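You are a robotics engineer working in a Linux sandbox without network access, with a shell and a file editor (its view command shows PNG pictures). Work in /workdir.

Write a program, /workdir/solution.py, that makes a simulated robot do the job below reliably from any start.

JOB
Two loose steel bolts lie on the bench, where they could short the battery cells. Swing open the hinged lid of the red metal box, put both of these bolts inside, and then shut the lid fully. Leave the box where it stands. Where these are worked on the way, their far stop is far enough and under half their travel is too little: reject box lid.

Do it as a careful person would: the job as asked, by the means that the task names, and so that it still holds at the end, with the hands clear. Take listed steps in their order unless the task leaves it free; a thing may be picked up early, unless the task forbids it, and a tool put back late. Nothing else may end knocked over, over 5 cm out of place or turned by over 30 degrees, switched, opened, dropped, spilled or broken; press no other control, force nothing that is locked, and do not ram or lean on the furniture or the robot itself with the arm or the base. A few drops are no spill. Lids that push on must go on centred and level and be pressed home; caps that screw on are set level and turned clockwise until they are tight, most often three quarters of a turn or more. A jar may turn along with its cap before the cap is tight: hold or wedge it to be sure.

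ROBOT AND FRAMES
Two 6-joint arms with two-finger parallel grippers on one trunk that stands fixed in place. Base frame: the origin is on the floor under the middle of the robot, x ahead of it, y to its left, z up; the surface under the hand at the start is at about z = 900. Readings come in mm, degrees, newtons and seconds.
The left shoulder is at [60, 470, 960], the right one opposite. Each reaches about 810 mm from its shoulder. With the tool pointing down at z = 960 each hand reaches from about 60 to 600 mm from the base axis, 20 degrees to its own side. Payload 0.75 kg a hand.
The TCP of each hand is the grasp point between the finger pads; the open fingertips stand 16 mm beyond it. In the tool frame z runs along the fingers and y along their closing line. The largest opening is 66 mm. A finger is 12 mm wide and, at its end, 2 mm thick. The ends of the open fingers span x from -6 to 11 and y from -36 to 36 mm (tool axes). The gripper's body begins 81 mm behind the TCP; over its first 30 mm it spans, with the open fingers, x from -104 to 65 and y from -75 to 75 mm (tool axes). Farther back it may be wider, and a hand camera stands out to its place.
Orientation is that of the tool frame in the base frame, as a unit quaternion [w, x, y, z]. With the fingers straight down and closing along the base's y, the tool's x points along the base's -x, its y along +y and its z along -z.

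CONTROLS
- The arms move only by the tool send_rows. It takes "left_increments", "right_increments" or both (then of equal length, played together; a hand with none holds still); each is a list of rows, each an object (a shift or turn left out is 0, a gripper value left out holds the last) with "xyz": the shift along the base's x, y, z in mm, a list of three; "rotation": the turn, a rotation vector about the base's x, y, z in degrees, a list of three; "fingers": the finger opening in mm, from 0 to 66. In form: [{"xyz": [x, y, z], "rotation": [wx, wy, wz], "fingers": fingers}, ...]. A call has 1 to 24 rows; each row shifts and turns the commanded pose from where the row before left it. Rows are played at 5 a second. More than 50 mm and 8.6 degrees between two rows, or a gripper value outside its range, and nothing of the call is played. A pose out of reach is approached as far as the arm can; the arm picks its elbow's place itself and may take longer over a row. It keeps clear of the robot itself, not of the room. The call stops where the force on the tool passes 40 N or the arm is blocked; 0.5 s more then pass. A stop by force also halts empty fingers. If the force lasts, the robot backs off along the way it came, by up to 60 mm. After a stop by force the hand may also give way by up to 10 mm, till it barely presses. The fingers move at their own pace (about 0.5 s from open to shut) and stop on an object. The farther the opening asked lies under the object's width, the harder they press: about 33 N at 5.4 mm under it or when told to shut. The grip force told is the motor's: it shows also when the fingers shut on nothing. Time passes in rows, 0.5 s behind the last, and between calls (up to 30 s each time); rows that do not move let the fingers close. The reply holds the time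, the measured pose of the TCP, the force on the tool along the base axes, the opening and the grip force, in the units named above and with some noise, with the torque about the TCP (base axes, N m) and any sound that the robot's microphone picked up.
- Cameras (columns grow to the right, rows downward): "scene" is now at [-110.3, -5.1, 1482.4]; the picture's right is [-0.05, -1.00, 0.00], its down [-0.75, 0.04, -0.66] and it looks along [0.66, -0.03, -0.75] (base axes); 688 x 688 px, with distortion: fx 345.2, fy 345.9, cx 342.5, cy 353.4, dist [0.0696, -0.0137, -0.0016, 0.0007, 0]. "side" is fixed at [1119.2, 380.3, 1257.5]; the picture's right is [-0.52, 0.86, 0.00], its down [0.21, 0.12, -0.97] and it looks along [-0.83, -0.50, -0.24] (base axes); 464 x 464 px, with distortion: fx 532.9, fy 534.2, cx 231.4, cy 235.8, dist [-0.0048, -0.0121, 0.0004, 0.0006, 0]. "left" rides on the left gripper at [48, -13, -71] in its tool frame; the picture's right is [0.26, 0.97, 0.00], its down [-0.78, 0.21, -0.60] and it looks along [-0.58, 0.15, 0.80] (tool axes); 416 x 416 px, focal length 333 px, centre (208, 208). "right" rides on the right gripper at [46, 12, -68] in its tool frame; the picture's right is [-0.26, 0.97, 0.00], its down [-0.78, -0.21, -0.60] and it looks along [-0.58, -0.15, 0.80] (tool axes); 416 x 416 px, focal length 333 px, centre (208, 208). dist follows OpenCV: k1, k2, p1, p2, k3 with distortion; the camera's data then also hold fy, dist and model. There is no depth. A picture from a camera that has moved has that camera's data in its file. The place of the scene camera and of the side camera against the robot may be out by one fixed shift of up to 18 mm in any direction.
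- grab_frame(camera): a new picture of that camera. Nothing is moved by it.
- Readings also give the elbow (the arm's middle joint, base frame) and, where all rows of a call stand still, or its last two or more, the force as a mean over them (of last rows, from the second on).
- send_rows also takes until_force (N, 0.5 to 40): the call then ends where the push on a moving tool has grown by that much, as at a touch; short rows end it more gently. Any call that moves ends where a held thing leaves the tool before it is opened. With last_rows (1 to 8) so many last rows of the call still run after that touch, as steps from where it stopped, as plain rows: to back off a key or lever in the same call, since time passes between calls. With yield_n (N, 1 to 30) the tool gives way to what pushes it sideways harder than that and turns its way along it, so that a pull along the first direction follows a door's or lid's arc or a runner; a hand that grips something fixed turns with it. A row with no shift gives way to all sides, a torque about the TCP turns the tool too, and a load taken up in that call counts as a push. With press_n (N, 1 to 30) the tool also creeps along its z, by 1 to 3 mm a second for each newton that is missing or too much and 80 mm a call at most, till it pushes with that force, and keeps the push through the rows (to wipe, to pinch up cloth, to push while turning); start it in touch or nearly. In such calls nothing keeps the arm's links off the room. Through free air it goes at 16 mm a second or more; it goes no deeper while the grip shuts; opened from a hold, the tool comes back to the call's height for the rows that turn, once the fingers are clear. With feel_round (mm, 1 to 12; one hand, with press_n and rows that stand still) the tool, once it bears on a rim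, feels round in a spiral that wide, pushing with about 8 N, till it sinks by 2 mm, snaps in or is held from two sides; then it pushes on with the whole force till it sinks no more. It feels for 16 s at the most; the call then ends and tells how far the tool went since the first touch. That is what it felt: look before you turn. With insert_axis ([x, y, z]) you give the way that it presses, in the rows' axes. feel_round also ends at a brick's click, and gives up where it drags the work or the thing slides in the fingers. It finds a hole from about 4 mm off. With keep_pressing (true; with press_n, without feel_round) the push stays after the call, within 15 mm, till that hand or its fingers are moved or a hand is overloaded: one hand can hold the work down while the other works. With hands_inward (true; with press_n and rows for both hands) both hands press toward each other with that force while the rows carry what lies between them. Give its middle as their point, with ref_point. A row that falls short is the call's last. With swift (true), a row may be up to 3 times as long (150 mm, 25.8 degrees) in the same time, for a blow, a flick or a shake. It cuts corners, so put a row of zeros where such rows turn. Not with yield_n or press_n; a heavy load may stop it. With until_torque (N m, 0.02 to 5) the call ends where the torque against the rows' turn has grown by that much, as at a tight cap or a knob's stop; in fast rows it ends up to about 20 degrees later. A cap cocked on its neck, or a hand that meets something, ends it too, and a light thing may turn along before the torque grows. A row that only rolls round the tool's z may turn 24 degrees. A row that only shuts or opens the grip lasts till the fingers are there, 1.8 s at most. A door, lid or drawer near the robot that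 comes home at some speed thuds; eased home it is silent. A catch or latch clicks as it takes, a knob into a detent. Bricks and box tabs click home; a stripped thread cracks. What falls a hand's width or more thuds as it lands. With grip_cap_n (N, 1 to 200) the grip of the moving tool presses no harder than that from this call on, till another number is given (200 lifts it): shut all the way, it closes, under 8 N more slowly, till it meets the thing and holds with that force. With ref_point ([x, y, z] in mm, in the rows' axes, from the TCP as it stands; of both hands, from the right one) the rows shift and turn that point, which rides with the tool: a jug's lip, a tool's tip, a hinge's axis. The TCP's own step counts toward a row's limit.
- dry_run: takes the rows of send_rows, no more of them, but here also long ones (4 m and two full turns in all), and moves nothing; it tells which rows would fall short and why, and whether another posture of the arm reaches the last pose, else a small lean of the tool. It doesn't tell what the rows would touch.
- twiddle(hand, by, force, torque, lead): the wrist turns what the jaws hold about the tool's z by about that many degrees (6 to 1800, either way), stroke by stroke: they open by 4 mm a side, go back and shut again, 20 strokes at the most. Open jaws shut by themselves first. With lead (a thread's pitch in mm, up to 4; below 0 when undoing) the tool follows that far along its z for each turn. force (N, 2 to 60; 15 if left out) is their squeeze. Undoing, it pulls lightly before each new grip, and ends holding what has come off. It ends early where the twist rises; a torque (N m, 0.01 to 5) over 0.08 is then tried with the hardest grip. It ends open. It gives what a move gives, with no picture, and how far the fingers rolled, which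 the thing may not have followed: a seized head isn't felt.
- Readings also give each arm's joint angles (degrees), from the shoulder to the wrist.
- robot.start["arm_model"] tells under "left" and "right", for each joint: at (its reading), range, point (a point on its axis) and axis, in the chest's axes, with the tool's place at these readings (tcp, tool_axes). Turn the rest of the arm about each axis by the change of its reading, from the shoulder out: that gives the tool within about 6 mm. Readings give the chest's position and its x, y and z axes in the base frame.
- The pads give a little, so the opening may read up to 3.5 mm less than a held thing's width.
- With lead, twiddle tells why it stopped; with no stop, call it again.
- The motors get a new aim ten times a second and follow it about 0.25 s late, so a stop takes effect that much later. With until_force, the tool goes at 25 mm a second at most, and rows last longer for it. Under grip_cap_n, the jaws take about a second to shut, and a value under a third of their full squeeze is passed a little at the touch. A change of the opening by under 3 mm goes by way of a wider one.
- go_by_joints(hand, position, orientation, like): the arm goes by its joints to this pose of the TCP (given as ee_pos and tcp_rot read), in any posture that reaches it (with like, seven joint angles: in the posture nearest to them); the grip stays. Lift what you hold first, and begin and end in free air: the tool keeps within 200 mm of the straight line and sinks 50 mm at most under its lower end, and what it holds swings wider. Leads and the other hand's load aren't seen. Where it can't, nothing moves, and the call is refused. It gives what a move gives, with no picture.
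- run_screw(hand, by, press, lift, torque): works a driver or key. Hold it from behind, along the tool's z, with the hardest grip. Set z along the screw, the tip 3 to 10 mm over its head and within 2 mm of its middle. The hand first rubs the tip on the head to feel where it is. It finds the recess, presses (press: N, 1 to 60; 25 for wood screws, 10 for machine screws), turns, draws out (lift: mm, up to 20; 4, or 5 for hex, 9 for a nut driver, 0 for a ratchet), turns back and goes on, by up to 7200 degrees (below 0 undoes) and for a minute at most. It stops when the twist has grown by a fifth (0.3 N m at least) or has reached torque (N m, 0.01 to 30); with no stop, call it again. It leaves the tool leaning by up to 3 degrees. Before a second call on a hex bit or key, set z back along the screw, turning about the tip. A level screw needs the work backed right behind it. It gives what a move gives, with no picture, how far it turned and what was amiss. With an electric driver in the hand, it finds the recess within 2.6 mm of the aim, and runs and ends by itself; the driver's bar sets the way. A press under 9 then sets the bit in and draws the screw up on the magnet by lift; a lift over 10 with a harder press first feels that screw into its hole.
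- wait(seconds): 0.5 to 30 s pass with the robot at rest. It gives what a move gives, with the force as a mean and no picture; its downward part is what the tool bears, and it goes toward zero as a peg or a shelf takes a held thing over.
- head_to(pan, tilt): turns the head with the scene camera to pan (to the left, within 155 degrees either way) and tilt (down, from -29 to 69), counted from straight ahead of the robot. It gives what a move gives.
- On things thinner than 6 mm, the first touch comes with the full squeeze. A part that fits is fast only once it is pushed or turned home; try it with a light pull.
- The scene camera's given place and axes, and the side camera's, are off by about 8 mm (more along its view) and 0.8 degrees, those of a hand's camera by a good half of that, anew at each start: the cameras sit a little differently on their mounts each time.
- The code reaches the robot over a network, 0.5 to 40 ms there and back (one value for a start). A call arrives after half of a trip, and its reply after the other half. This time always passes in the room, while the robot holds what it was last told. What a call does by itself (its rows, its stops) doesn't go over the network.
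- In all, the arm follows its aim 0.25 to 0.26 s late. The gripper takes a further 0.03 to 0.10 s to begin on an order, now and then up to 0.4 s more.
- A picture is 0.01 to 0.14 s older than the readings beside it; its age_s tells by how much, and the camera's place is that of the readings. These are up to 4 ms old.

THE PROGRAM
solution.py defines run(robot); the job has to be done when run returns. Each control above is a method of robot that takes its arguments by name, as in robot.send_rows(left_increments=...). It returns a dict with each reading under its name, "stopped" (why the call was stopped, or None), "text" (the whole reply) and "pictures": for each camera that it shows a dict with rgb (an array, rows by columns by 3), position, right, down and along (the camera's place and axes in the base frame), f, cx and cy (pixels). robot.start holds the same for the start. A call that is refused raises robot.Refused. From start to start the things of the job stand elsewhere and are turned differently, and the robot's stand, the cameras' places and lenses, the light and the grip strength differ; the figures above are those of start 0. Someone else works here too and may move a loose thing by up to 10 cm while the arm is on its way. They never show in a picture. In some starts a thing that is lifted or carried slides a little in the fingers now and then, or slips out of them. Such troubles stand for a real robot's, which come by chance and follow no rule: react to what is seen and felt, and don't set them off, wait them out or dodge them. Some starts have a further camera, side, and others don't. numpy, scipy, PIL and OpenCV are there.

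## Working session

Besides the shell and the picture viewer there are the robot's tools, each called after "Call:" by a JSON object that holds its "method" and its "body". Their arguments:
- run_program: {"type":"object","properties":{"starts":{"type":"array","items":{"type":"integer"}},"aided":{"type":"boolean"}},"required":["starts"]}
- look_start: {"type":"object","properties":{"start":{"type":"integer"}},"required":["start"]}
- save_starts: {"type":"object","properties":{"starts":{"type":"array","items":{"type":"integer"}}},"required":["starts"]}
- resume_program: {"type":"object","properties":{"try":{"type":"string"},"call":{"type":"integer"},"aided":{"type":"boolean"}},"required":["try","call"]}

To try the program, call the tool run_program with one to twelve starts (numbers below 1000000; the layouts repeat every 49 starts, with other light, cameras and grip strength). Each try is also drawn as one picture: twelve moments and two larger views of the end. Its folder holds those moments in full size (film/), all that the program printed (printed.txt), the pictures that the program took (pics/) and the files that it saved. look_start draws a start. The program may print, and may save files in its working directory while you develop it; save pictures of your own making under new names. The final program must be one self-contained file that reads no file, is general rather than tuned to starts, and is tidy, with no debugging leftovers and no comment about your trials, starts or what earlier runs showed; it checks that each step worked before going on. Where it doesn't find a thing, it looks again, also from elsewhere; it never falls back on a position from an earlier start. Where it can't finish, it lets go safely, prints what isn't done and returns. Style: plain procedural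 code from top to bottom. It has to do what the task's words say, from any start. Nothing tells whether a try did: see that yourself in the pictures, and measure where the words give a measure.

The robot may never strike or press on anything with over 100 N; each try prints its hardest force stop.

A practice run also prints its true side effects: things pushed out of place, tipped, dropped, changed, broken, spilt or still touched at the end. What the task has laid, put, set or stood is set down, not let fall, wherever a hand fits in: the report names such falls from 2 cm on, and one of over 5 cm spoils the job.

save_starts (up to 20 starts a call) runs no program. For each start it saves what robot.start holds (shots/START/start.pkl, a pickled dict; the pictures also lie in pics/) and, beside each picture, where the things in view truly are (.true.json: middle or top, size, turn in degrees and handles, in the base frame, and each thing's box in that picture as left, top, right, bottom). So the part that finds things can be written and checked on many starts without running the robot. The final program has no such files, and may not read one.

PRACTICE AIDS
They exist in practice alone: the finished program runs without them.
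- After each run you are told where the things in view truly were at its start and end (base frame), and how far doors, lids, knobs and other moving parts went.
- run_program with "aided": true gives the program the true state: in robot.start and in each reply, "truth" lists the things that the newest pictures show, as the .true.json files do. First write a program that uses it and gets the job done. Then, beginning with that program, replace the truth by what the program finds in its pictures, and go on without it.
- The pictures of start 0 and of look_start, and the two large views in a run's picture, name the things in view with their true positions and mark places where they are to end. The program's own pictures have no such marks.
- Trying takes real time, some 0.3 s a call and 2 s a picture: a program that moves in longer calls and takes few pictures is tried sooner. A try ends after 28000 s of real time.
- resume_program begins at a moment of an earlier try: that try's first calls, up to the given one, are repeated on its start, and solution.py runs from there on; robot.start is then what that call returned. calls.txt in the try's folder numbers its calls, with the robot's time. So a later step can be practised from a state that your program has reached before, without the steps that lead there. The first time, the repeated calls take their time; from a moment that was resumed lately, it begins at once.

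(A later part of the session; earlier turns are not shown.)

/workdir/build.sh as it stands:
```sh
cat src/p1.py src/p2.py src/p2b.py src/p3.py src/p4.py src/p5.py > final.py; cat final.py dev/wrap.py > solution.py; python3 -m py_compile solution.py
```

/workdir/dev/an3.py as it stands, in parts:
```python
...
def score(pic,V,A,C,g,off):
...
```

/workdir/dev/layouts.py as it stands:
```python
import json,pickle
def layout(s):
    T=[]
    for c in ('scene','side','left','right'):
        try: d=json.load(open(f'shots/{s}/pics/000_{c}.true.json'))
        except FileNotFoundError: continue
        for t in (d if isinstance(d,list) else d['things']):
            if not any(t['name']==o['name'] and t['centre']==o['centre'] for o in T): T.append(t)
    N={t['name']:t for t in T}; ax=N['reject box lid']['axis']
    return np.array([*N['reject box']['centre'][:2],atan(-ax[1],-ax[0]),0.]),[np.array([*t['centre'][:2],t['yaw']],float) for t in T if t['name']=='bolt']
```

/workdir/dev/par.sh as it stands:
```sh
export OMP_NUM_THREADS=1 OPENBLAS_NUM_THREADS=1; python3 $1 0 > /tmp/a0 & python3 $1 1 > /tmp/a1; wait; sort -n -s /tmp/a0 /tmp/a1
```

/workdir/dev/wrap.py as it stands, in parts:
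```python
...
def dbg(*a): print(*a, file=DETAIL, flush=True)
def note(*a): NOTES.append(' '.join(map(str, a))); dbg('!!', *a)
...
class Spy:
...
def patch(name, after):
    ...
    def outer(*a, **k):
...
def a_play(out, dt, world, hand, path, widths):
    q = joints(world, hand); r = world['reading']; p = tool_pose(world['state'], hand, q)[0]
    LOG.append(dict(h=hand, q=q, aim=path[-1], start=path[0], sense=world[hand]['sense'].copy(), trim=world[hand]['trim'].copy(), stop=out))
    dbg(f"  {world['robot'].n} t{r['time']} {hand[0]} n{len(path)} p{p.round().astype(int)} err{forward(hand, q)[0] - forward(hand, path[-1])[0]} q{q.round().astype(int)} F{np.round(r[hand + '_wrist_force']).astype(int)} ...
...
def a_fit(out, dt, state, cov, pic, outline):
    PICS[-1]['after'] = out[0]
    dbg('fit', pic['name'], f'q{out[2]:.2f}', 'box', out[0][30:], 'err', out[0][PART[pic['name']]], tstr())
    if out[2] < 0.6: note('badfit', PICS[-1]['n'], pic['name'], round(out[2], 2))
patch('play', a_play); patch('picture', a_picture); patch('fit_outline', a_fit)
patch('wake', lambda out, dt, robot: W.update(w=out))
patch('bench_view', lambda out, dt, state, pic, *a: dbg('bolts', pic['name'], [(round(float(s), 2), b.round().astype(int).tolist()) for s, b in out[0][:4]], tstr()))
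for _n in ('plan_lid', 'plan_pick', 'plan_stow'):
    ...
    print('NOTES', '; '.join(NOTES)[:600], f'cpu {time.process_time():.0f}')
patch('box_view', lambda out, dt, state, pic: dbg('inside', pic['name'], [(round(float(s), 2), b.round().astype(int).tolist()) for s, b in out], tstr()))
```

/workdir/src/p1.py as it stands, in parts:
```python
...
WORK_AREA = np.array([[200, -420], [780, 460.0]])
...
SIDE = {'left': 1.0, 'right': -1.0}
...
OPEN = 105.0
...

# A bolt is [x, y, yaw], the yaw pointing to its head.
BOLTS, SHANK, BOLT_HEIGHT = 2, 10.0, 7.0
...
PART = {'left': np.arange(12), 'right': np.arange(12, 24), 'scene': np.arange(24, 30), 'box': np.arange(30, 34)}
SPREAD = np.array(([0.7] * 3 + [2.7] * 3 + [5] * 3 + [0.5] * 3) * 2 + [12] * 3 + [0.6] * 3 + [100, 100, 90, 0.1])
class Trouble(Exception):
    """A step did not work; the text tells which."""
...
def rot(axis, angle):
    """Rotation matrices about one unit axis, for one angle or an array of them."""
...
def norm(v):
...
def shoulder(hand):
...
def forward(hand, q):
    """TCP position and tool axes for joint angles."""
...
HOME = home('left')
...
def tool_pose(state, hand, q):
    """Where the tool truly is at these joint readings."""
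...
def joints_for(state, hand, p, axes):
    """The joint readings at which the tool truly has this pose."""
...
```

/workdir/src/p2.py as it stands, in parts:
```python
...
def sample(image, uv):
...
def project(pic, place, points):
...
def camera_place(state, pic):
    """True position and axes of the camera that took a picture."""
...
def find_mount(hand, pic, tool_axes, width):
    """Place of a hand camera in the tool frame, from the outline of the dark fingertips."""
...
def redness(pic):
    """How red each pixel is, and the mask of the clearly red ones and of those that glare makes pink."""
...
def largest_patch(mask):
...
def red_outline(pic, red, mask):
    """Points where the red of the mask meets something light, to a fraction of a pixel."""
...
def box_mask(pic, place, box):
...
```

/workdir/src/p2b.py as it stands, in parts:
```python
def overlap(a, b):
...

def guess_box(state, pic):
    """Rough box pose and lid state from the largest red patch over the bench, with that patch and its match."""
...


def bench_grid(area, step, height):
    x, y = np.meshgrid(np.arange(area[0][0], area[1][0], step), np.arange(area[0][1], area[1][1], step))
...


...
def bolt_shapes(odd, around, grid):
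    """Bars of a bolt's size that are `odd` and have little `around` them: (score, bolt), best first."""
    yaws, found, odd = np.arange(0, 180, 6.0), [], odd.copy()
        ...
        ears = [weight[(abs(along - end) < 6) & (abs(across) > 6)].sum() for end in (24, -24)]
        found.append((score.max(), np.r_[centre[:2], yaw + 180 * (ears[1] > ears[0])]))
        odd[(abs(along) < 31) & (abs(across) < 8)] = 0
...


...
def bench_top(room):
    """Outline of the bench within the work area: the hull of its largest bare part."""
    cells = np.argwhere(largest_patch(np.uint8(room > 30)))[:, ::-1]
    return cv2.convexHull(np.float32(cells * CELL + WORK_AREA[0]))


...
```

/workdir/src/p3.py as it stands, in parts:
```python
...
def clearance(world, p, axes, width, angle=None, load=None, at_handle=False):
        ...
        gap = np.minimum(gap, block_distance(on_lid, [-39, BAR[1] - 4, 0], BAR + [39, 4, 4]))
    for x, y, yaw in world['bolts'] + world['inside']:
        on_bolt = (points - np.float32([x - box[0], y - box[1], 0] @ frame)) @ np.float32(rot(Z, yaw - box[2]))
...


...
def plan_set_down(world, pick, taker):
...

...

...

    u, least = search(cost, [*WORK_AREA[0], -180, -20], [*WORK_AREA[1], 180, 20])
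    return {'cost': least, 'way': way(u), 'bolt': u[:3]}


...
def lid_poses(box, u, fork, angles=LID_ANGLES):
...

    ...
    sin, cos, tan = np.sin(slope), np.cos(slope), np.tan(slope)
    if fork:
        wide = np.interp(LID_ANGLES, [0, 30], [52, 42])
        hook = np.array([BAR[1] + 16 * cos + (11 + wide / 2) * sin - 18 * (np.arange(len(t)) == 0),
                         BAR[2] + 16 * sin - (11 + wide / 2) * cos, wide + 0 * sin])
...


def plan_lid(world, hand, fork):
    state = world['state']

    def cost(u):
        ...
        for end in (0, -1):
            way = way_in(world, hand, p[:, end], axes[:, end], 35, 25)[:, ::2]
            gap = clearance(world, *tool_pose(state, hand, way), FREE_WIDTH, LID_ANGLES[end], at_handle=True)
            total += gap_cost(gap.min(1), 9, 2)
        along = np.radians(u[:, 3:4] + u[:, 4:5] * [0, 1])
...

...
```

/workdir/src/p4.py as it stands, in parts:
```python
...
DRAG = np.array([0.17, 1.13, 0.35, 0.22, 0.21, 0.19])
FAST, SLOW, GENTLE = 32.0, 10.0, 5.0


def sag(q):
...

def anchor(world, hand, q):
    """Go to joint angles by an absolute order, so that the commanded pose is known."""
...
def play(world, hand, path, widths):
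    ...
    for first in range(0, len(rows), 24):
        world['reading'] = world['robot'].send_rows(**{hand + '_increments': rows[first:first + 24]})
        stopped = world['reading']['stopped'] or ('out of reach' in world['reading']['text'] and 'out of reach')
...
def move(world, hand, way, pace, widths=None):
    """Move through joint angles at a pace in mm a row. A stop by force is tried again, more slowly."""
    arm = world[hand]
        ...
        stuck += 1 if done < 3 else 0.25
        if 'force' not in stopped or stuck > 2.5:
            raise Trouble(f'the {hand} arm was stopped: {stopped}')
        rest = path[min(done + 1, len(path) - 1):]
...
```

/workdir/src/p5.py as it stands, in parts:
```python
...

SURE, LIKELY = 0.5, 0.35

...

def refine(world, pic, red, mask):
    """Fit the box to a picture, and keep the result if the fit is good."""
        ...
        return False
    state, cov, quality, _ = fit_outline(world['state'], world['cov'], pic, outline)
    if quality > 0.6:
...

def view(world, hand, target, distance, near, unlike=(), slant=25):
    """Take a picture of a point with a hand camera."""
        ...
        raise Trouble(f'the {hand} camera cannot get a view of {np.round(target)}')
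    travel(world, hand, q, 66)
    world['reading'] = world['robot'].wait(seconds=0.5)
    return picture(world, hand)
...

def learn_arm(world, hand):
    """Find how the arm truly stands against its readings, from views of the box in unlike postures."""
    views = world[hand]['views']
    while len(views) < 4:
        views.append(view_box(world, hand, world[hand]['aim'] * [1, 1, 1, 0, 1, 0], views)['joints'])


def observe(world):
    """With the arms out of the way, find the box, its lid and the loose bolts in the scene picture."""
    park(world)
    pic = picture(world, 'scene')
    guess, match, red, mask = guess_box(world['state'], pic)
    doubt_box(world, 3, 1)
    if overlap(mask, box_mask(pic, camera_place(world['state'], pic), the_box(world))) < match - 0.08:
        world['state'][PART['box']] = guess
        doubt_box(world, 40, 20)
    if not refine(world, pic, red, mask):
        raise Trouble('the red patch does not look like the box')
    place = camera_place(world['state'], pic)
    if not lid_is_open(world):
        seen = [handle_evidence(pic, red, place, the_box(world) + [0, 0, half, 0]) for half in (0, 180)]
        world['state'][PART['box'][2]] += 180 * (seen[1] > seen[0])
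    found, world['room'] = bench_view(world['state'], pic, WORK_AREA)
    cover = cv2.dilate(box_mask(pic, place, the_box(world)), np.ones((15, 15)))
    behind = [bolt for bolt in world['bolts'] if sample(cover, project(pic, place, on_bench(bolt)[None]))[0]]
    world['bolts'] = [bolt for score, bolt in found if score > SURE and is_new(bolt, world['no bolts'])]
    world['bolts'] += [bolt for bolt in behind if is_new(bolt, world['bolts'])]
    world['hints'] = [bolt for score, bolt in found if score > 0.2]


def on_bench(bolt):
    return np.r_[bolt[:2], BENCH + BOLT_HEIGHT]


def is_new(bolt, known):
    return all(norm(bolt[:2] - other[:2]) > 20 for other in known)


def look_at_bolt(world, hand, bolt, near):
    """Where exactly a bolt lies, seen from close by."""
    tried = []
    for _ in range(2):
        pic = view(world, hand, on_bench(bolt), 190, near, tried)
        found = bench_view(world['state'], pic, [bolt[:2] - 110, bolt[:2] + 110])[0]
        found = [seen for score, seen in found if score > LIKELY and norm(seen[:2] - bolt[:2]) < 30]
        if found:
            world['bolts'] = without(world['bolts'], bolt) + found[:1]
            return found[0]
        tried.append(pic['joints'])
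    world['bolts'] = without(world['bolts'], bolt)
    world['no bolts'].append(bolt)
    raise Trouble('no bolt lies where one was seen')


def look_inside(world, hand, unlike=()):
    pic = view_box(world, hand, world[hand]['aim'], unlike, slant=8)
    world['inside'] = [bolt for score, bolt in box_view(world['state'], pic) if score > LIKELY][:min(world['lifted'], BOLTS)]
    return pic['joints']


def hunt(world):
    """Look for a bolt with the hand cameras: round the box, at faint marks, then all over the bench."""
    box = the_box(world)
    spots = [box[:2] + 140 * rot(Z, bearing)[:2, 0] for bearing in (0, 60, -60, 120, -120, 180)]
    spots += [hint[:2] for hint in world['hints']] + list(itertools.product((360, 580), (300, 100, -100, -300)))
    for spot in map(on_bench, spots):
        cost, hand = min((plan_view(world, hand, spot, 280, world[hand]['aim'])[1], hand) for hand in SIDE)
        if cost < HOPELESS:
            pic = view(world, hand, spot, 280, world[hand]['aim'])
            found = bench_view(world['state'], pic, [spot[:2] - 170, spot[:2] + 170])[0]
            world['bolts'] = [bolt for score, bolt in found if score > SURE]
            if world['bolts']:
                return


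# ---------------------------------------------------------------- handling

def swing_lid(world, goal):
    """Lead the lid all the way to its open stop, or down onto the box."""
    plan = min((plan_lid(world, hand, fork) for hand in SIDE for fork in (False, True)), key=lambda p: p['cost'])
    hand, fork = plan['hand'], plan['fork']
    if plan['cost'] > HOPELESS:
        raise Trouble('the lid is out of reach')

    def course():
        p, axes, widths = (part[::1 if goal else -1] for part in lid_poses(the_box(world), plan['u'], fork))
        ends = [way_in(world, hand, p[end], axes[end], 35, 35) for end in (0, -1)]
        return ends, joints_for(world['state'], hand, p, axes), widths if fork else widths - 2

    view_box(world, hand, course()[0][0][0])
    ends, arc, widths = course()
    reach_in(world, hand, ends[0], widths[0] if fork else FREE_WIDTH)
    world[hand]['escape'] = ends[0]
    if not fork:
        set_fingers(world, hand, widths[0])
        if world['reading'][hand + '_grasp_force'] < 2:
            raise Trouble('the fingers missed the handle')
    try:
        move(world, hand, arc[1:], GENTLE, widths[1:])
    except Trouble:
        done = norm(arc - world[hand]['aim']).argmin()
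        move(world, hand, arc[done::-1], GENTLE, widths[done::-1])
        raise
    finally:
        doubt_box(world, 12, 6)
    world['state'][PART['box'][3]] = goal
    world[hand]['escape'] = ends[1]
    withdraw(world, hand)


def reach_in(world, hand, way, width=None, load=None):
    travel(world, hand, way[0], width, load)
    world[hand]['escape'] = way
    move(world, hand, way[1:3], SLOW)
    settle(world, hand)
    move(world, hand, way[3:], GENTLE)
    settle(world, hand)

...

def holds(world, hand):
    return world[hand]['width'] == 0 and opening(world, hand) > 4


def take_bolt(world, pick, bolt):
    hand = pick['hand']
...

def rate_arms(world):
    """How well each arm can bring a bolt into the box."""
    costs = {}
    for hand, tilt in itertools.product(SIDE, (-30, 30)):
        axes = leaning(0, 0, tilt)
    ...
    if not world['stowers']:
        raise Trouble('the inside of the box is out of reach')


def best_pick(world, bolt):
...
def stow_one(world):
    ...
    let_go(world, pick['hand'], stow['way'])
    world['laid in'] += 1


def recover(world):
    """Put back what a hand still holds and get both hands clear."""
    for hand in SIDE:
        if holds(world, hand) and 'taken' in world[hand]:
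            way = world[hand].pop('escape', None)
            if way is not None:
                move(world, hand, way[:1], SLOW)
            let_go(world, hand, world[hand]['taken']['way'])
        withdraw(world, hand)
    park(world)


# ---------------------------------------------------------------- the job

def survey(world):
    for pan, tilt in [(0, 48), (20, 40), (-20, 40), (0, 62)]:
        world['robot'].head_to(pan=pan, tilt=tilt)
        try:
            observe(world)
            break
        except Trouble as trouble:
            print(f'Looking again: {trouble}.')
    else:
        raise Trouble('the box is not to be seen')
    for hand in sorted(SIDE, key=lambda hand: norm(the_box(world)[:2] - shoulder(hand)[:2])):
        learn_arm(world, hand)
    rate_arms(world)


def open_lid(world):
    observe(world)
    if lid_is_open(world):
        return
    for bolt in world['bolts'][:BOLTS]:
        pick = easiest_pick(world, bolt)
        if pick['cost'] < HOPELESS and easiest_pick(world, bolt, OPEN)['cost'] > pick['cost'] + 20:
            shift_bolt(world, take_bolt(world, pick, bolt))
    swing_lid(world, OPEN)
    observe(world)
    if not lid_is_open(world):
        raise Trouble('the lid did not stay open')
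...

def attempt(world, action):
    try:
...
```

```bash
cd /workdir && python3 - <<'EOF'
def sub(f, pairs):
    s=open(f).read()
    for a,b in pairs:
        assert s.count(a)==1,(f,a,s.count(a))
        s=s.replace(a,b)
    open(f,'w').write(s)
sub('src/p1.py',[("# A bolt is [x, y, yaw], the yaw pointing to its head.","# A bolt is [x, y, yaw, score]: the yaw points to its head, the score tells how much it looks like one.")])
sub('src/p2b.py',[
 ("around` them: (score, bolt), best first.","around` them, best first."),
 ("found.append((score.max(), np.r_[centre[:2], yaw + 180 * (ears[1] > ears[0])]))","found.append(np.r_[centre[:2], yaw + 180 * (ears[1] > ears[0]), score.max()])"),
 ('''    """Outline of the bench within the work area: the hull of its largest bare part."""
    cells = np.argwhere(largest_patch(np.uint8(room > 30)))[:, ::-1]
''','''    """Outline of the bench, 30 mm in from its edge: the hull of its large bare parts."""
    labels = cv2.connectedComponents(np.uint8(room > 30))[1]
    sizes = np.bincount(labels[labels > 0], minlength=1)
    cells = np.argwhere(sizes[labels] >= sizes.max() / 8)[:, ::-1]
''')])
sub('src/p3.py',[
 ("for x, y, yaw in world['bolts']","for x, y, yaw, _ in world['bolts']"),
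 ("'bolt': u[:3]}","'bolt': np.r_[u[:3], 1]}"),
 ("""        if fork:
            start = way_in(world, hand, p[:, 0], axes[:, 0], 25, 45)
            return total + way_cost(world, hand, start, 52, 8, 3, angle=0)""",
  """        ends = lid_ends(world, hand, p, axes, fork)
        total += posture_cost(ends[:, :, 0]).max(1) / 2
        if fork:
            return total + way_cost(world, hand, ends[:, 0], 52, 8, 3, angle=0)"""),
 ("""            way = way_in(world, hand, p[:, end], axes[:, end], 35, 25)[:, ::2]
            gap = clearance(world, *tool_pose(state, hand, way), FREE_WIDTH, LID_ANGLES[end], at_handle=True)
""","""            gap = clearance(world, *tool_pose(state, hand, ends[:, end, ::2]), FREE_WIDTH, LID_ANGLES[end], at_handle=True)
"""),
 ("def plan_lid(",'''def lid_ends(world, hand, p, axes, fork):
    """The ways in to both ends of the lid's arc."""
    return way_in(world, hand, p[..., [0, -1], :], axes[..., [0, -1], :, :], 32, np.array([40, 10]) * fork)


def plan_lid(''')])
sub('src/p4.py',[
 ("send_rows(**{hand + '_increments': rows[first:first + 24]})","send_rows(grip_cap_n=arm['squeeze'], **{hand + '_increments': rows[first:first + 24]})"),
 ("def anchor(",'''def holds(world, hand):
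    return world[hand]['width'] == 0 and opening(world, hand) > 3


def anchor('''),
 ("A stop by force is tried again, more slowly.","After a stop, try again more slowly."),
 ("""        if 'force' not in stopped or stuck > 2.5:
""","""        if arm['width'] == 0 and not holds(world, hand):
            raise Trouble(f'the {hand} hand has lost its hold')
        if stuck > 2.5:
""")])
s=open('src/p5.py').read()
def block(s,a,b,new): return s[:s.index(a)]+new+s[s.index(b):]
s=s.replace("SURE, LIKELY = 0.5, 0.35","SURE, LIKELY, FAINT = 0.5, 0.4, 0.25")
s=s.replace("state, cov, quality, _ = fit","state, cov, quality = fit")
s=s.replace("    travel(world, hand, q, 66)\n","    travel(world, hand, q, 66)\n")
s=block(s,'def learn_arm','def on_bench','''def learn_arm(world, hand):
    """Find how the arm truly stands against its readings, and on which side the handle is, from unlike views of the box."""
    views = world[hand]['views']
    while len(views) < 4:
        pic = view_box(world, hand, world[hand]['aim'] * [1, 1, 1, 0, 1, 0], views)
        views.append(pic['joints'])
        here, opposite = (handle_evidence(pic, redness(pic)[1], camera_place(world['state'], pic), the_box(world) + [0, 0, half, 0])
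                          for half in (0, 180))
        world['facing'] += here - opposite
        if world['facing'] < 0 and not lid_is_open(world):
            world['state'][PART['box'][2]] += 180
            world['facing'] *= -1


def observe(world):
    """With the arms out of the way, find the box, its lid and the loose bolts in the scene picture."""
    park(world)
    pic = picture(world, 'scene')
    guesses, red, mask = guess_box(world['state'], pic)
    doubt_box(world, 3, 1)
    if box_has_moved(world, pic) or not refine(world, pic, red, mask):
        doubt_box(world, 40, 20)
        if not refine(world, pic, red, mask, guesses):
            raise Trouble('the red patch does not look like the box')
    found, world['room'] = bench_view(world['state'], pic, WORK_AREA)
    world.setdefault('bench', bench_top(world['room']))
    world['hints'] = believed(world, found, FAINT)
    place = camera_place(world['state'], pic)
    cover = cv2.dilate(box_cover(pic, place, the_box(world)), np.ones((15, 15)))
    behind = [bolt for bolt in world['bolts'] if sample(cover, project(pic, place, on_bench(bolt)[None]))[0]]
    world['bolts'] = [bolt for bolt in world['hints'] if bolt[3] > SURE and is_new(bolt, world['no bolts'])]
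    world['bolts'] += [bolt for bolt in behind if is_new(bolt, world['bolts'])]
    world['bolts'] = sorted(world['bolts'], key=lambda bolt: -bolt[3])[:BOLTS]


def box_has_moved(world, pic):
    """Whether the red in a scene picture strays from where the box was last seen."""
    gap = cv2.distanceTransform(1 - box_mask(pic, camera_place(world['state'], pic), the_box(world)), cv2.DIST_L2, 3)
    return np.count_nonzero(red_patch(world['state'], pic)[1] & (gap > 5)) > 100


def check_box(world):
    if box_has_moved(world, picture(world, 'scene')):
        raise Trouble('the box or its lid has moved')


def believed(world, found, least):
    """The bolt shapes that score enough, best first. Those at the edge of the bench count less."""
    inward = [cv2.pointPolygonTest(world['bench'], bolt[:2].tolist(), True) for bolt in found]
    found = [bolt - [0, 0, 0, np.interp(depth, [-20, 5], [0.3, 0])] for bolt, depth in zip(found, inward)]
    return sorted((bolt for bolt in found if bolt[3] > least), key=lambda bolt: -bolt[3])


''')
s=block(s,'def refine','def view(','''def refine(world, pic, red, mask, guesses=None):
    """Fit the box to a picture, from its known pose or from guesses, and keep the result if the fit is good."""
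    outline = red_outline(pic, red, mask) if mask.sum() > 300 else []
    if len(outline) < 50:
        return False
    fits = [fit_outline(np.r_[world['state'][:-4], box], world['cov'], pic, outline) for box in guesses or [the_box(world)]]
    state, cov, quality = max(fits, key=lambda fit: fit[2])
    if quality > 0.6:
        world.update(state=state, cov=cov)
    return quality > 0.6


''')
s=block(s,'def look_at_bolt','# ---------------------------------------------------------------- handling','''def look_at_bolt(world, hand, bolt, near):
    """Where exactly a bolt lies, seen from close by."""
    tried = []
    for _ in range(2):
        pic = view(world, hand, on_bench(bolt), 190, near, tried)
        found = believed(world, bench_view(world['state'], pic, [bolt[:2] - 110, bolt[:2] + 110])[0], LIKELY)
        found = [seen for seen in found if norm(seen[:2] - bolt[:2]) < 35]
        if found:
            world['bolts'] = without(world['bolts'], bolt) + found[:1]
            return found[0]
        tried.append(pic['joints'])
    rule_out(world, bolt)
    raise Trouble('no bolt lies where one was seen')


def rule_out(world, bolt):
    world['bolts'] = without(world['bolts'], bolt)
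    world['no bolts'].append(bolt)


def look_inside(world, hand):
    """Count the bolts in the open box, from more than one place if some are missing."""
    tried, world['inside'] = [], []
    expected = min(max(world['laid in'], BOLTS - len(world['bolts'])), world['lifted'], BOLTS)
    while not tried or (len(world['inside']) < expected and len(tried) < 3):
        pic = view_box(world, hand, world[hand]['aim'], tried, slant=8)
        tried.append(pic['joints'])
        found = [bolt for bolt in box_view(world['state'], pic) if bolt[3] > LIKELY][:min(world['lifted'], BOLTS)]
        world['inside'] = max(world['inside'], found, key=len)


def hunt(world, everywhere):
    """Look for a bolt with the hand cameras: round the box, and then at faint marks and all over the bench."""
    spots = [the_box(world)[:2] + 140 * rot(Z, bearing)[:2, 0] for bearing in (0, 60, -60, 120, -120)]
    if everywhere:
        spots += [hint[:2] for hint in world['hints']] + list(itertools.product((360, 580), (300, 100, -100, -300)))
    for spot in map(on_bench, spots):
        cost, hand = min((plan_view(world, hand, spot, 280, world[hand]['aim'])[1], hand) for hand in SIDE)
        if cost < HOPELESS:
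            pic = view(world, hand, spot, 280, world[hand]['aim'])
            world['bolts'] = believed(world, bench_view(world['state'], pic, [spot[:2] - 170, spot[:2] + 170])[0], SURE)[:1]
            if world['bolts']:
                return


''')
s=block(s,'def swing_lid','def rate_arms','''def swing_lid(world, goal):
    """Lead the lid all the way to its open stop, or down onto the box."""
    plan = min((plan_lid(world, hand, fork) for hand in SIDE for fork in (False, True)), key=lambda p: p['cost'])
    hand, fork, order = plan['hand'], plan['fork'], 1 if goal else -1
    if plan['cost'] > HOPELESS:
        raise Trouble('the lid is out of reach')

    def course():
        p, axes, widths = lid_poses(the_box(world), plan['u'], fork)
        return [part[::order] for part in (lid_ends(world, hand, p, axes, fork), joints_for(world['state'], hand, p, axes), widths * fork)]

    view_box(world, hand, course()[0][0][0])
    ends, arc, widths = course()
    reach_in(world, hand, ends[0], widths[0] if fork else FREE_WIDTH)
    if not fork and not grip(world, hand, LIGHT):
        raise Trouble('the fingers missed the handle')
    doubt_box(world, 12, 6)
    try:
        move(world, hand, arc[1:], GENTLE, widths[1:])
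    except Trouble:
        if fork or holds(world, hand):
            done = norm(arc - world[hand]['aim']).argmin()
            move(world, hand, arc[done::-1], GENTLE, widths[done::-1])
        else:
            world[hand]['escape'] = way_in(world, hand, *tool_pose(world['state'], hand, world[hand]['aim']), 50, 30)
        raise
    world['state'][PART['box'][3]] = goal
    world[hand]['escape'] = ends[1]
    withdraw(world, hand)


def reach_in(world, hand, way, width=None, load=None):
    travel(world, hand, way[0], width, load)
    check_box(world)
    settle(world, hand)
    world[hand]['escape'] = way
    move(world, hand, way[1:3], SLOW)
    settle(world, hand)
    move(world, hand, way[3:], GENTLE)
    settle(world, hand)


def withdraw(world, hand):
    """Open the fingers and leave by the way that the hand came in."""
    way = world[hand].pop('escape', None)
    world[hand].pop('taken', None)
    world[hand]['squeeze'] = FULL
    if world[hand]['width'] < FREE_WIDTH - 4:
        set_fingers(world, hand, FREE_WIDTH)
    if way is not None:
        move(world, hand, way[norm(way - world[hand]['aim']).argmin()::-1], SLOW)


def grip(world, hand, squeeze):
    """Shut the fingers and tell whether they hold something."""
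    world[hand]['squeeze'] = squeeze
    play(world, hand, np.array([world[hand]['aim']] * 6), [0] * 6)
    return holds(world, hand)


def take_bolt(world, pick, bolt):
    hand = pick['hand']
    seen = look_at_bolt(world, hand, bolt, pick['way'][0])
    flip = pick['flip'] * np.sign(np.cos(np.radians(seen[2] - bolt[2])))
    pick = plan_pick(world, hand, seen, np.clip(pick['tilt'] + np.array([-6, 6]), -52, 52), [flip, flip])
    if pick['cost'] > HOPELESS:
        pick = plan_pick(world, hand, seen)
    if pick['cost'] > HOPELESS:
        raise Trouble('a bolt is out of reach')
    way, touch = pick['way'], -0.5 * LIFT
    travel(world, hand, way[0], pick['width'])
    world[hand]['escape'] = way
    move(world, hand, way[1:4], SLOW)
    settle(world, hand)
    move(world, hand, way[4:] + touch, GENTLE)
    share = np.linspace(0.25, 1, 4)
    move(world, hand, way[-1] + np.outer(share, pick['shut'] - way[-1]) + touch, SLOW,
         pick['width'] + share * (SHANK + 8 - pick['width']))
    if not grip(world, hand, FULL):
        raise Trouble('the fingers missed the bolt')
    if world['reading'][hand + '_grasp_force'] < 12:
        raise Trouble('the grip on the bolt is too weak')
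    world['bolts'] = without(world['bolts'], seen)
    world['lifted'] += 1
    world[hand]['taken'] = pick
    move(world, hand, world[hand].pop('escape')[-2::-1], SLOW)
    if not holds(world, hand):
        raise Trouble('the bolt slipped out')
    return pick


def let_go(world, hand, way):
    reach_in(world, hand, way, load=world[hand]['taken']['load'])
    if not holds(world, hand):
        raise Trouble('the bolt slipped out')
    withdraw(world, hand)


''')
s=s.replace('''    """How well each arm can bring a bolt into the box."""
    costs = {}
''','''    """How well each arm can bring a bolt into the box where it now stands."""
    if norm(the_box(world)[:3] - world['rated']) < 15:
        return
    costs = {}
''').replace('''        raise Trouble('the inside of the box is out of reach')
''','''        raise Trouble('the inside of the box is out of reach')
    world['rated'] = the_box(world)[:3]
''').replace('''            world['no bolts'].append(bolt)
            raise Trouble('a bolt is out of reach')''','''            rule_out(world, bolt)
            raise Trouble('a bolt is out of reach')''').replace("    world['laid in'] += 1\n","    world['laid in'] += 1\n    doubt_box(world, 6, 3)\n")
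s=block(s,'def recover','def attempt','''def recover(world):
    """Get both hands clear, and lay a bolt that is still held back on the bench."""
    for hand in SIDE:
        if not holds(world, hand) or 'taken' not in world[hand]:
            withdraw(world, hand)
        elif 'escape' in world[hand]:
            move(world, hand, world[hand].pop('escape')[:1], SLOW)
    park(world)
    for hand in SIDE:
        if 'taken' in world[hand]:
            observe(world)
            shift_bolt(world, world[hand]['taken'])


# ---------------------------------------------------------------- the job

def survey(world):
    for pan, tilt in [(0, 48), (20, 40), (-20, 40), (0, 62)]:
        world['robot'].head_to(pan=pan, tilt=tilt)
        if attempt(world, observe):
            break
    else:
        raise Trouble('the box is not to be seen')
    for hand in sorted(SIDE, key=lambda hand: norm(the_box(world)[:2] - shoulder(hand)[:2])):
        learn_arm(world, hand)


def open_lid(world):
    observe(world)
    rate_arms(world)
    if lid_is_open(world):
        return
    for bolt in list(world['bolts']):
        pick = easiest_pick(world, bolt)
        if pick['cost'] < HOPELESS and easiest_pick(world, bolt, OPEN)['cost'] > pick['cost'] + 20:
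            shift_bolt(world, take_bolt(world, pick, bolt))
    swing_lid(world, OPEN)
    observe(world)
    if not lid_is_open(world):
        raise Trouble('the lid did not stay open')


def stow_bolts(world):
    for _ in range(4 * BOLTS):
        open_lid(world)
        look_inside(world, next(iter(world['stowers'])))
        scores = sorted(bolt[3] for bolt in world['inside'] + world['bolts'])[-BOLTS:]
        world['bolts'] = [bolt for bolt in world['bolts'] if bolt[3] in scores]
        if not world['bolts'] and len(world['inside']) < BOLTS:
            hunt(world, everywhere=world['laid in'] < BOLTS)
        if world['bolts']:
            stow_one(world)
        elif len(world['inside']) == BOLTS or (world['inside'] and world['laid in'] >= BOLTS):
            return
        else:
            world['no bolts'] = []
            raise Trouble('a bolt is neither on the bench nor in the box')
    raise Trouble('the bolts do not get into the box')


def shut_lid(world):
    observe(world)
    if lid_is_open(world):
        swing_lid(world, 0)
        observe(world)
    doubt_box(world, 1, 1, 3)
    hand = next(iter(world['stowers']))
    view_box(world, hand, world[hand]['aim'], slant=60)
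    park(world)
    if the_box(world)[3] > 4:
        raise Trouble('the lid is not shut')


def wake(robot):
    world = {'robot': robot, 'reading': robot.start, 'state': np.zeros(len(SPREAD)), 'cov': np.diag(SPREAD ** 2),
             'mount': {}, 'facing': 0.0, 'rated': np.zeros(3),
             'bolts': [], 'inside': [], 'no bolts': [], 'shifted': [], 'lifted': 0, 'laid in': 0}
    for hand in SIDE:
        world[hand] = {'width': 66.0, 'squeeze': FULL, 'trim': np.zeros(6), 'views': []}
        axes = forward(hand, joints(world, hand))[1]
        world['mount'][hand] = find_mount(hand, robot.start['pictures'][hand], axes, opening(world, hand))
    for hand in SIDE:
        anchor(world, hand, HOME)
    return world


''')
open('src/p5.py','w').write(s)
sub('src/p4.py',[("FAST, SLOW, GENTLE = 32.0, 10.0, 5.0\n","FAST, SLOW, GENTLE = 32.0, 10.0, 5.0\nLIGHT, FULL = 12, 200\n")])
s=open('src/p2b.py').read()
s=block(s,'def guess_box','def bench_grid','''def red_patch(state, pic):
    """How red each pixel is, and the mask of the largest red patch over the bench."""
    red, mask = redness(pic)
    uv = project(pic, camera_place(state, pic), np.vstack([bench_grid(WORK_AREA, 20.0, z) for z in (0, 130)]).reshape(-1, 3))
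    return red, largest_patch(mask * cv2.fillConvexPoly(0 * mask, cv2.convexHull(uv.astype(np.int32)), 1))


def guess_box(state, pic):
    """The few rough box poses that best match the red patch, turned as the box was last seen, and that patch."""
    place = camera_place(state, pic)
    red, mask = red_patch(state, pic)
    if mask.sum() < 300:
        raise Trouble('no red box in sight')
    grid = bench_grid(WORK_AREA + [[-100], [200]], 4.0, 40).reshape(-1, 3)
    uv = project(pic, place, grid)
    under = lambda pixel: grid[norm(uv - pixel).argmin(), :2]
    middle, guesses = under(np.argwhere(mask).mean(0)[::-1]), []
    for yaw, angle in [(yaw, 0) for yaw in range(-90, 90, 10)] + [(yaw, OPEN) for yaw in range(-180, 180, 10)]:
        box = np.r_[middle, state[PART['box']][2] + yaw, angle]
        moments = cv2.moments(box_mask(pic, place, box))
        box[:2] += middle - under(np.array([moments['m10'], moments['m01']]) / max(moments['m00'], 1))
        guesses.append(box)
    return sorted(guesses, key=lambda box: -overlap(mask, box_mask(pic, place, box)))[:4], red, mask


''')
open('src/p2b.py','w').write(s)
s=open('dev/wrap.py').read()
s=s.replace("[(round(float(s), 2), b.round().astype(int).tolist()) for s, b in out[0][:4]]","[(round(float(b[3]), 2), b[:3].round().astype(int).tolist()) for b in out[0][:4]]")
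s=s.replace("[(round(float(s), 2), b.round().astype(int).tolist()) for s, b in out]","[(round(float(b[3]), 2), b[:3].round().astype(int).tolist()) for b in out]")
s=s.replace("    PICS[-1]['after'] = out[0]\n","    if out[2] > PICS[-1].get('q', 0): PICS[-1].update(after=out[0].copy(), q=out[2])\n")
s=s.replace("if out[2] < 0.6: note(","if out[2] < 0.6 and PICS[-1]['n'] > 4: note(")
s=s.replace("stop=out))","stop=out, path=np.array(path), force=r[hand + '_wrist_force']))")
s+='''
def _moved(world, pic):
    gap = cv2.distanceTransform(1 - box_mask(pic, camera_place(world['state'], pic), the_box(world)), cv2.DIST_L2, 3)
    return np.count_nonzero(red_patch(world['state'], pic)[1] & (gap > 5))
patch('box_has_moved', lambda out, dt, world, pic: dbg('moved', _moved(world, pic)))
patch('handle_evidence', lambda out, dt, *a: dbg('handle', round(float(out), 2)))
_print = print
def print(*a, **k):
    _print(*a, **k)
    if not k: _print('!! PRINT', *a, file=DETAIL, flush=True)
'''
open('dev/wrap.py','w').write(s)
EOF
bash build.sh; cat dev/t_plan.py
```

```text
exec(''.join(open(f).read() for f in ['src/p1.py','src/p2.py','src/p3.py','dev/layouts.py']))
import time,sys
np.set_printoptions(suppress=True,linewidth=220,formatter={'float':lambda x:f'{x:.0f}'})
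for s in range(int(sys.argv[1]),49,2):
    box,bolts=layout(s); st=np.zeros(34); st[30:]=box; W=dict(state=st,bolts=bolts); t=time.time()
    P=[plan_lid(W,h,f) for h in SIDE for f in (False,True)]; b=min(P,key=lambda p:p['cost'])
    q=joints_for(st,b['hand'],*lid_poses(box,b['u'],b['fork'])[:2])
    print(s,len(bolts),np.array([p['cost'] for p in P]),b['hand'][0],'FORK' if b['fork'] else 'grip',b['u'][:5],b['u'][5]>0,'elbow',int(q[:,2].min()),'pitch',int(q[:,4].min()),f'{time.time()-t:.1f}')
```

```bash
cd /workdir && cat > dev/ed.py <<'EOF'
def sub(f, pairs):
    s=open(f).read()
    for a,b in pairs:
        assert s.count(a)==1,(f,a,s.count(a))
        s=s.replace(a,b)
    open(f,'w').write(s)
def block(f,a,b,new):
    s=open(f).read(); i=s.index(a); open(f,'w').write(s[:i]+new+s[s.index(b,i):])
EOF
python3 - <<'EOF'
exec(open('dev/ed.py').read())
sub('src/p5.py',[("""    if box_has_moved(world, pic) or not refine(world, pic, red, mask):
""","""    known, best = (overlap(mask, box_mask(pic, camera_place(world['state'], pic), box)) for box in (the_box(world), guesses[0]))
    if known < best - 0.08 or not refine(world, pic, red, mask):
""")])
block('src/p5.py','def box_has_moved','def believed','''def check_box(world):
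    """Make sure that no red shows beside where the box was last seen."""
    pic = picture(world, 'scene')
    gap = cv2.distanceTransform(1 - box_mask(pic, camera_place(world['state'], pic), the_box(world)), cv2.DIST_L2, 3)
    if np.count_nonzero(red_patch(world['state'], pic)[1] & (gap > 5) & (gap < 60)) > 100:
        raise Trouble('the box has moved')


''')
block('dev/wrap.py','def _moved',"patch('handle_ev",'''def _moved(world, pic):
    gap = cv2.distanceTransform(1 - box_mask(pic, camera_place(world['state'], pic), the_box(world)), cv2.DIST_L2, 3)
    m = red_patch(world['state'], pic)[1]
    return np.count_nonzero(m & (gap > 5) & (gap < 60)), m.sum()
patch('check_box', lambda out, dt, world: dbg('stray', _moved(world, PICS[-1]['pic'])))
''')
EOF
bash build.sh
cat > dev/t_mc.py <<'EOF'
exec(''.join(open(f).read() for f in ['final.py','dev/layouts.py']))
import time,sys
np.set_printoptions(suppress=True,linewidth=220,formatter={'float':lambda x:f'{x:.0f}'})
for s in range(int(sys.argv[1]),49,2):
    box,bolts=layout(s); rng=np.random.default_rng(s); out=[]
    for k in range(5):
        st=rng.normal(size=34)*np.array(([0.35]*3+[2.7]*3+[1.5]*3+[0.3]*3)*2+[0]*10)*(k>0); st[30:]=box
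        W=dict(state=st,bolts=[np.r_[b,1] for b in bolts],inside=[],rated=np.zeros(3))
        b=min((plan_lid(W,h,f) for h in SIDE for f in (False,True)),key=lambda p:p['cost'])
        try: rate_arms(W); c=min(W['stowers'].values())
        except Trouble: c=999
        out.append(f"{b['hand'][0]}{'F' if b['fork'] else 'g'}{b['cost']:.0f}/{c:.0f}")
        if k==0 and b['cost']<4 and c<14: break
    print(s,*out,flush=True)
EOF
time bash dev/par.sh dev/t_mc.py | paste - - | column -t -s$'\t'
```

```text
Still running in the background as job /tmp/bash_jobs.1000/ada7f769c985 (pid 3212).bash: column: command not found
```

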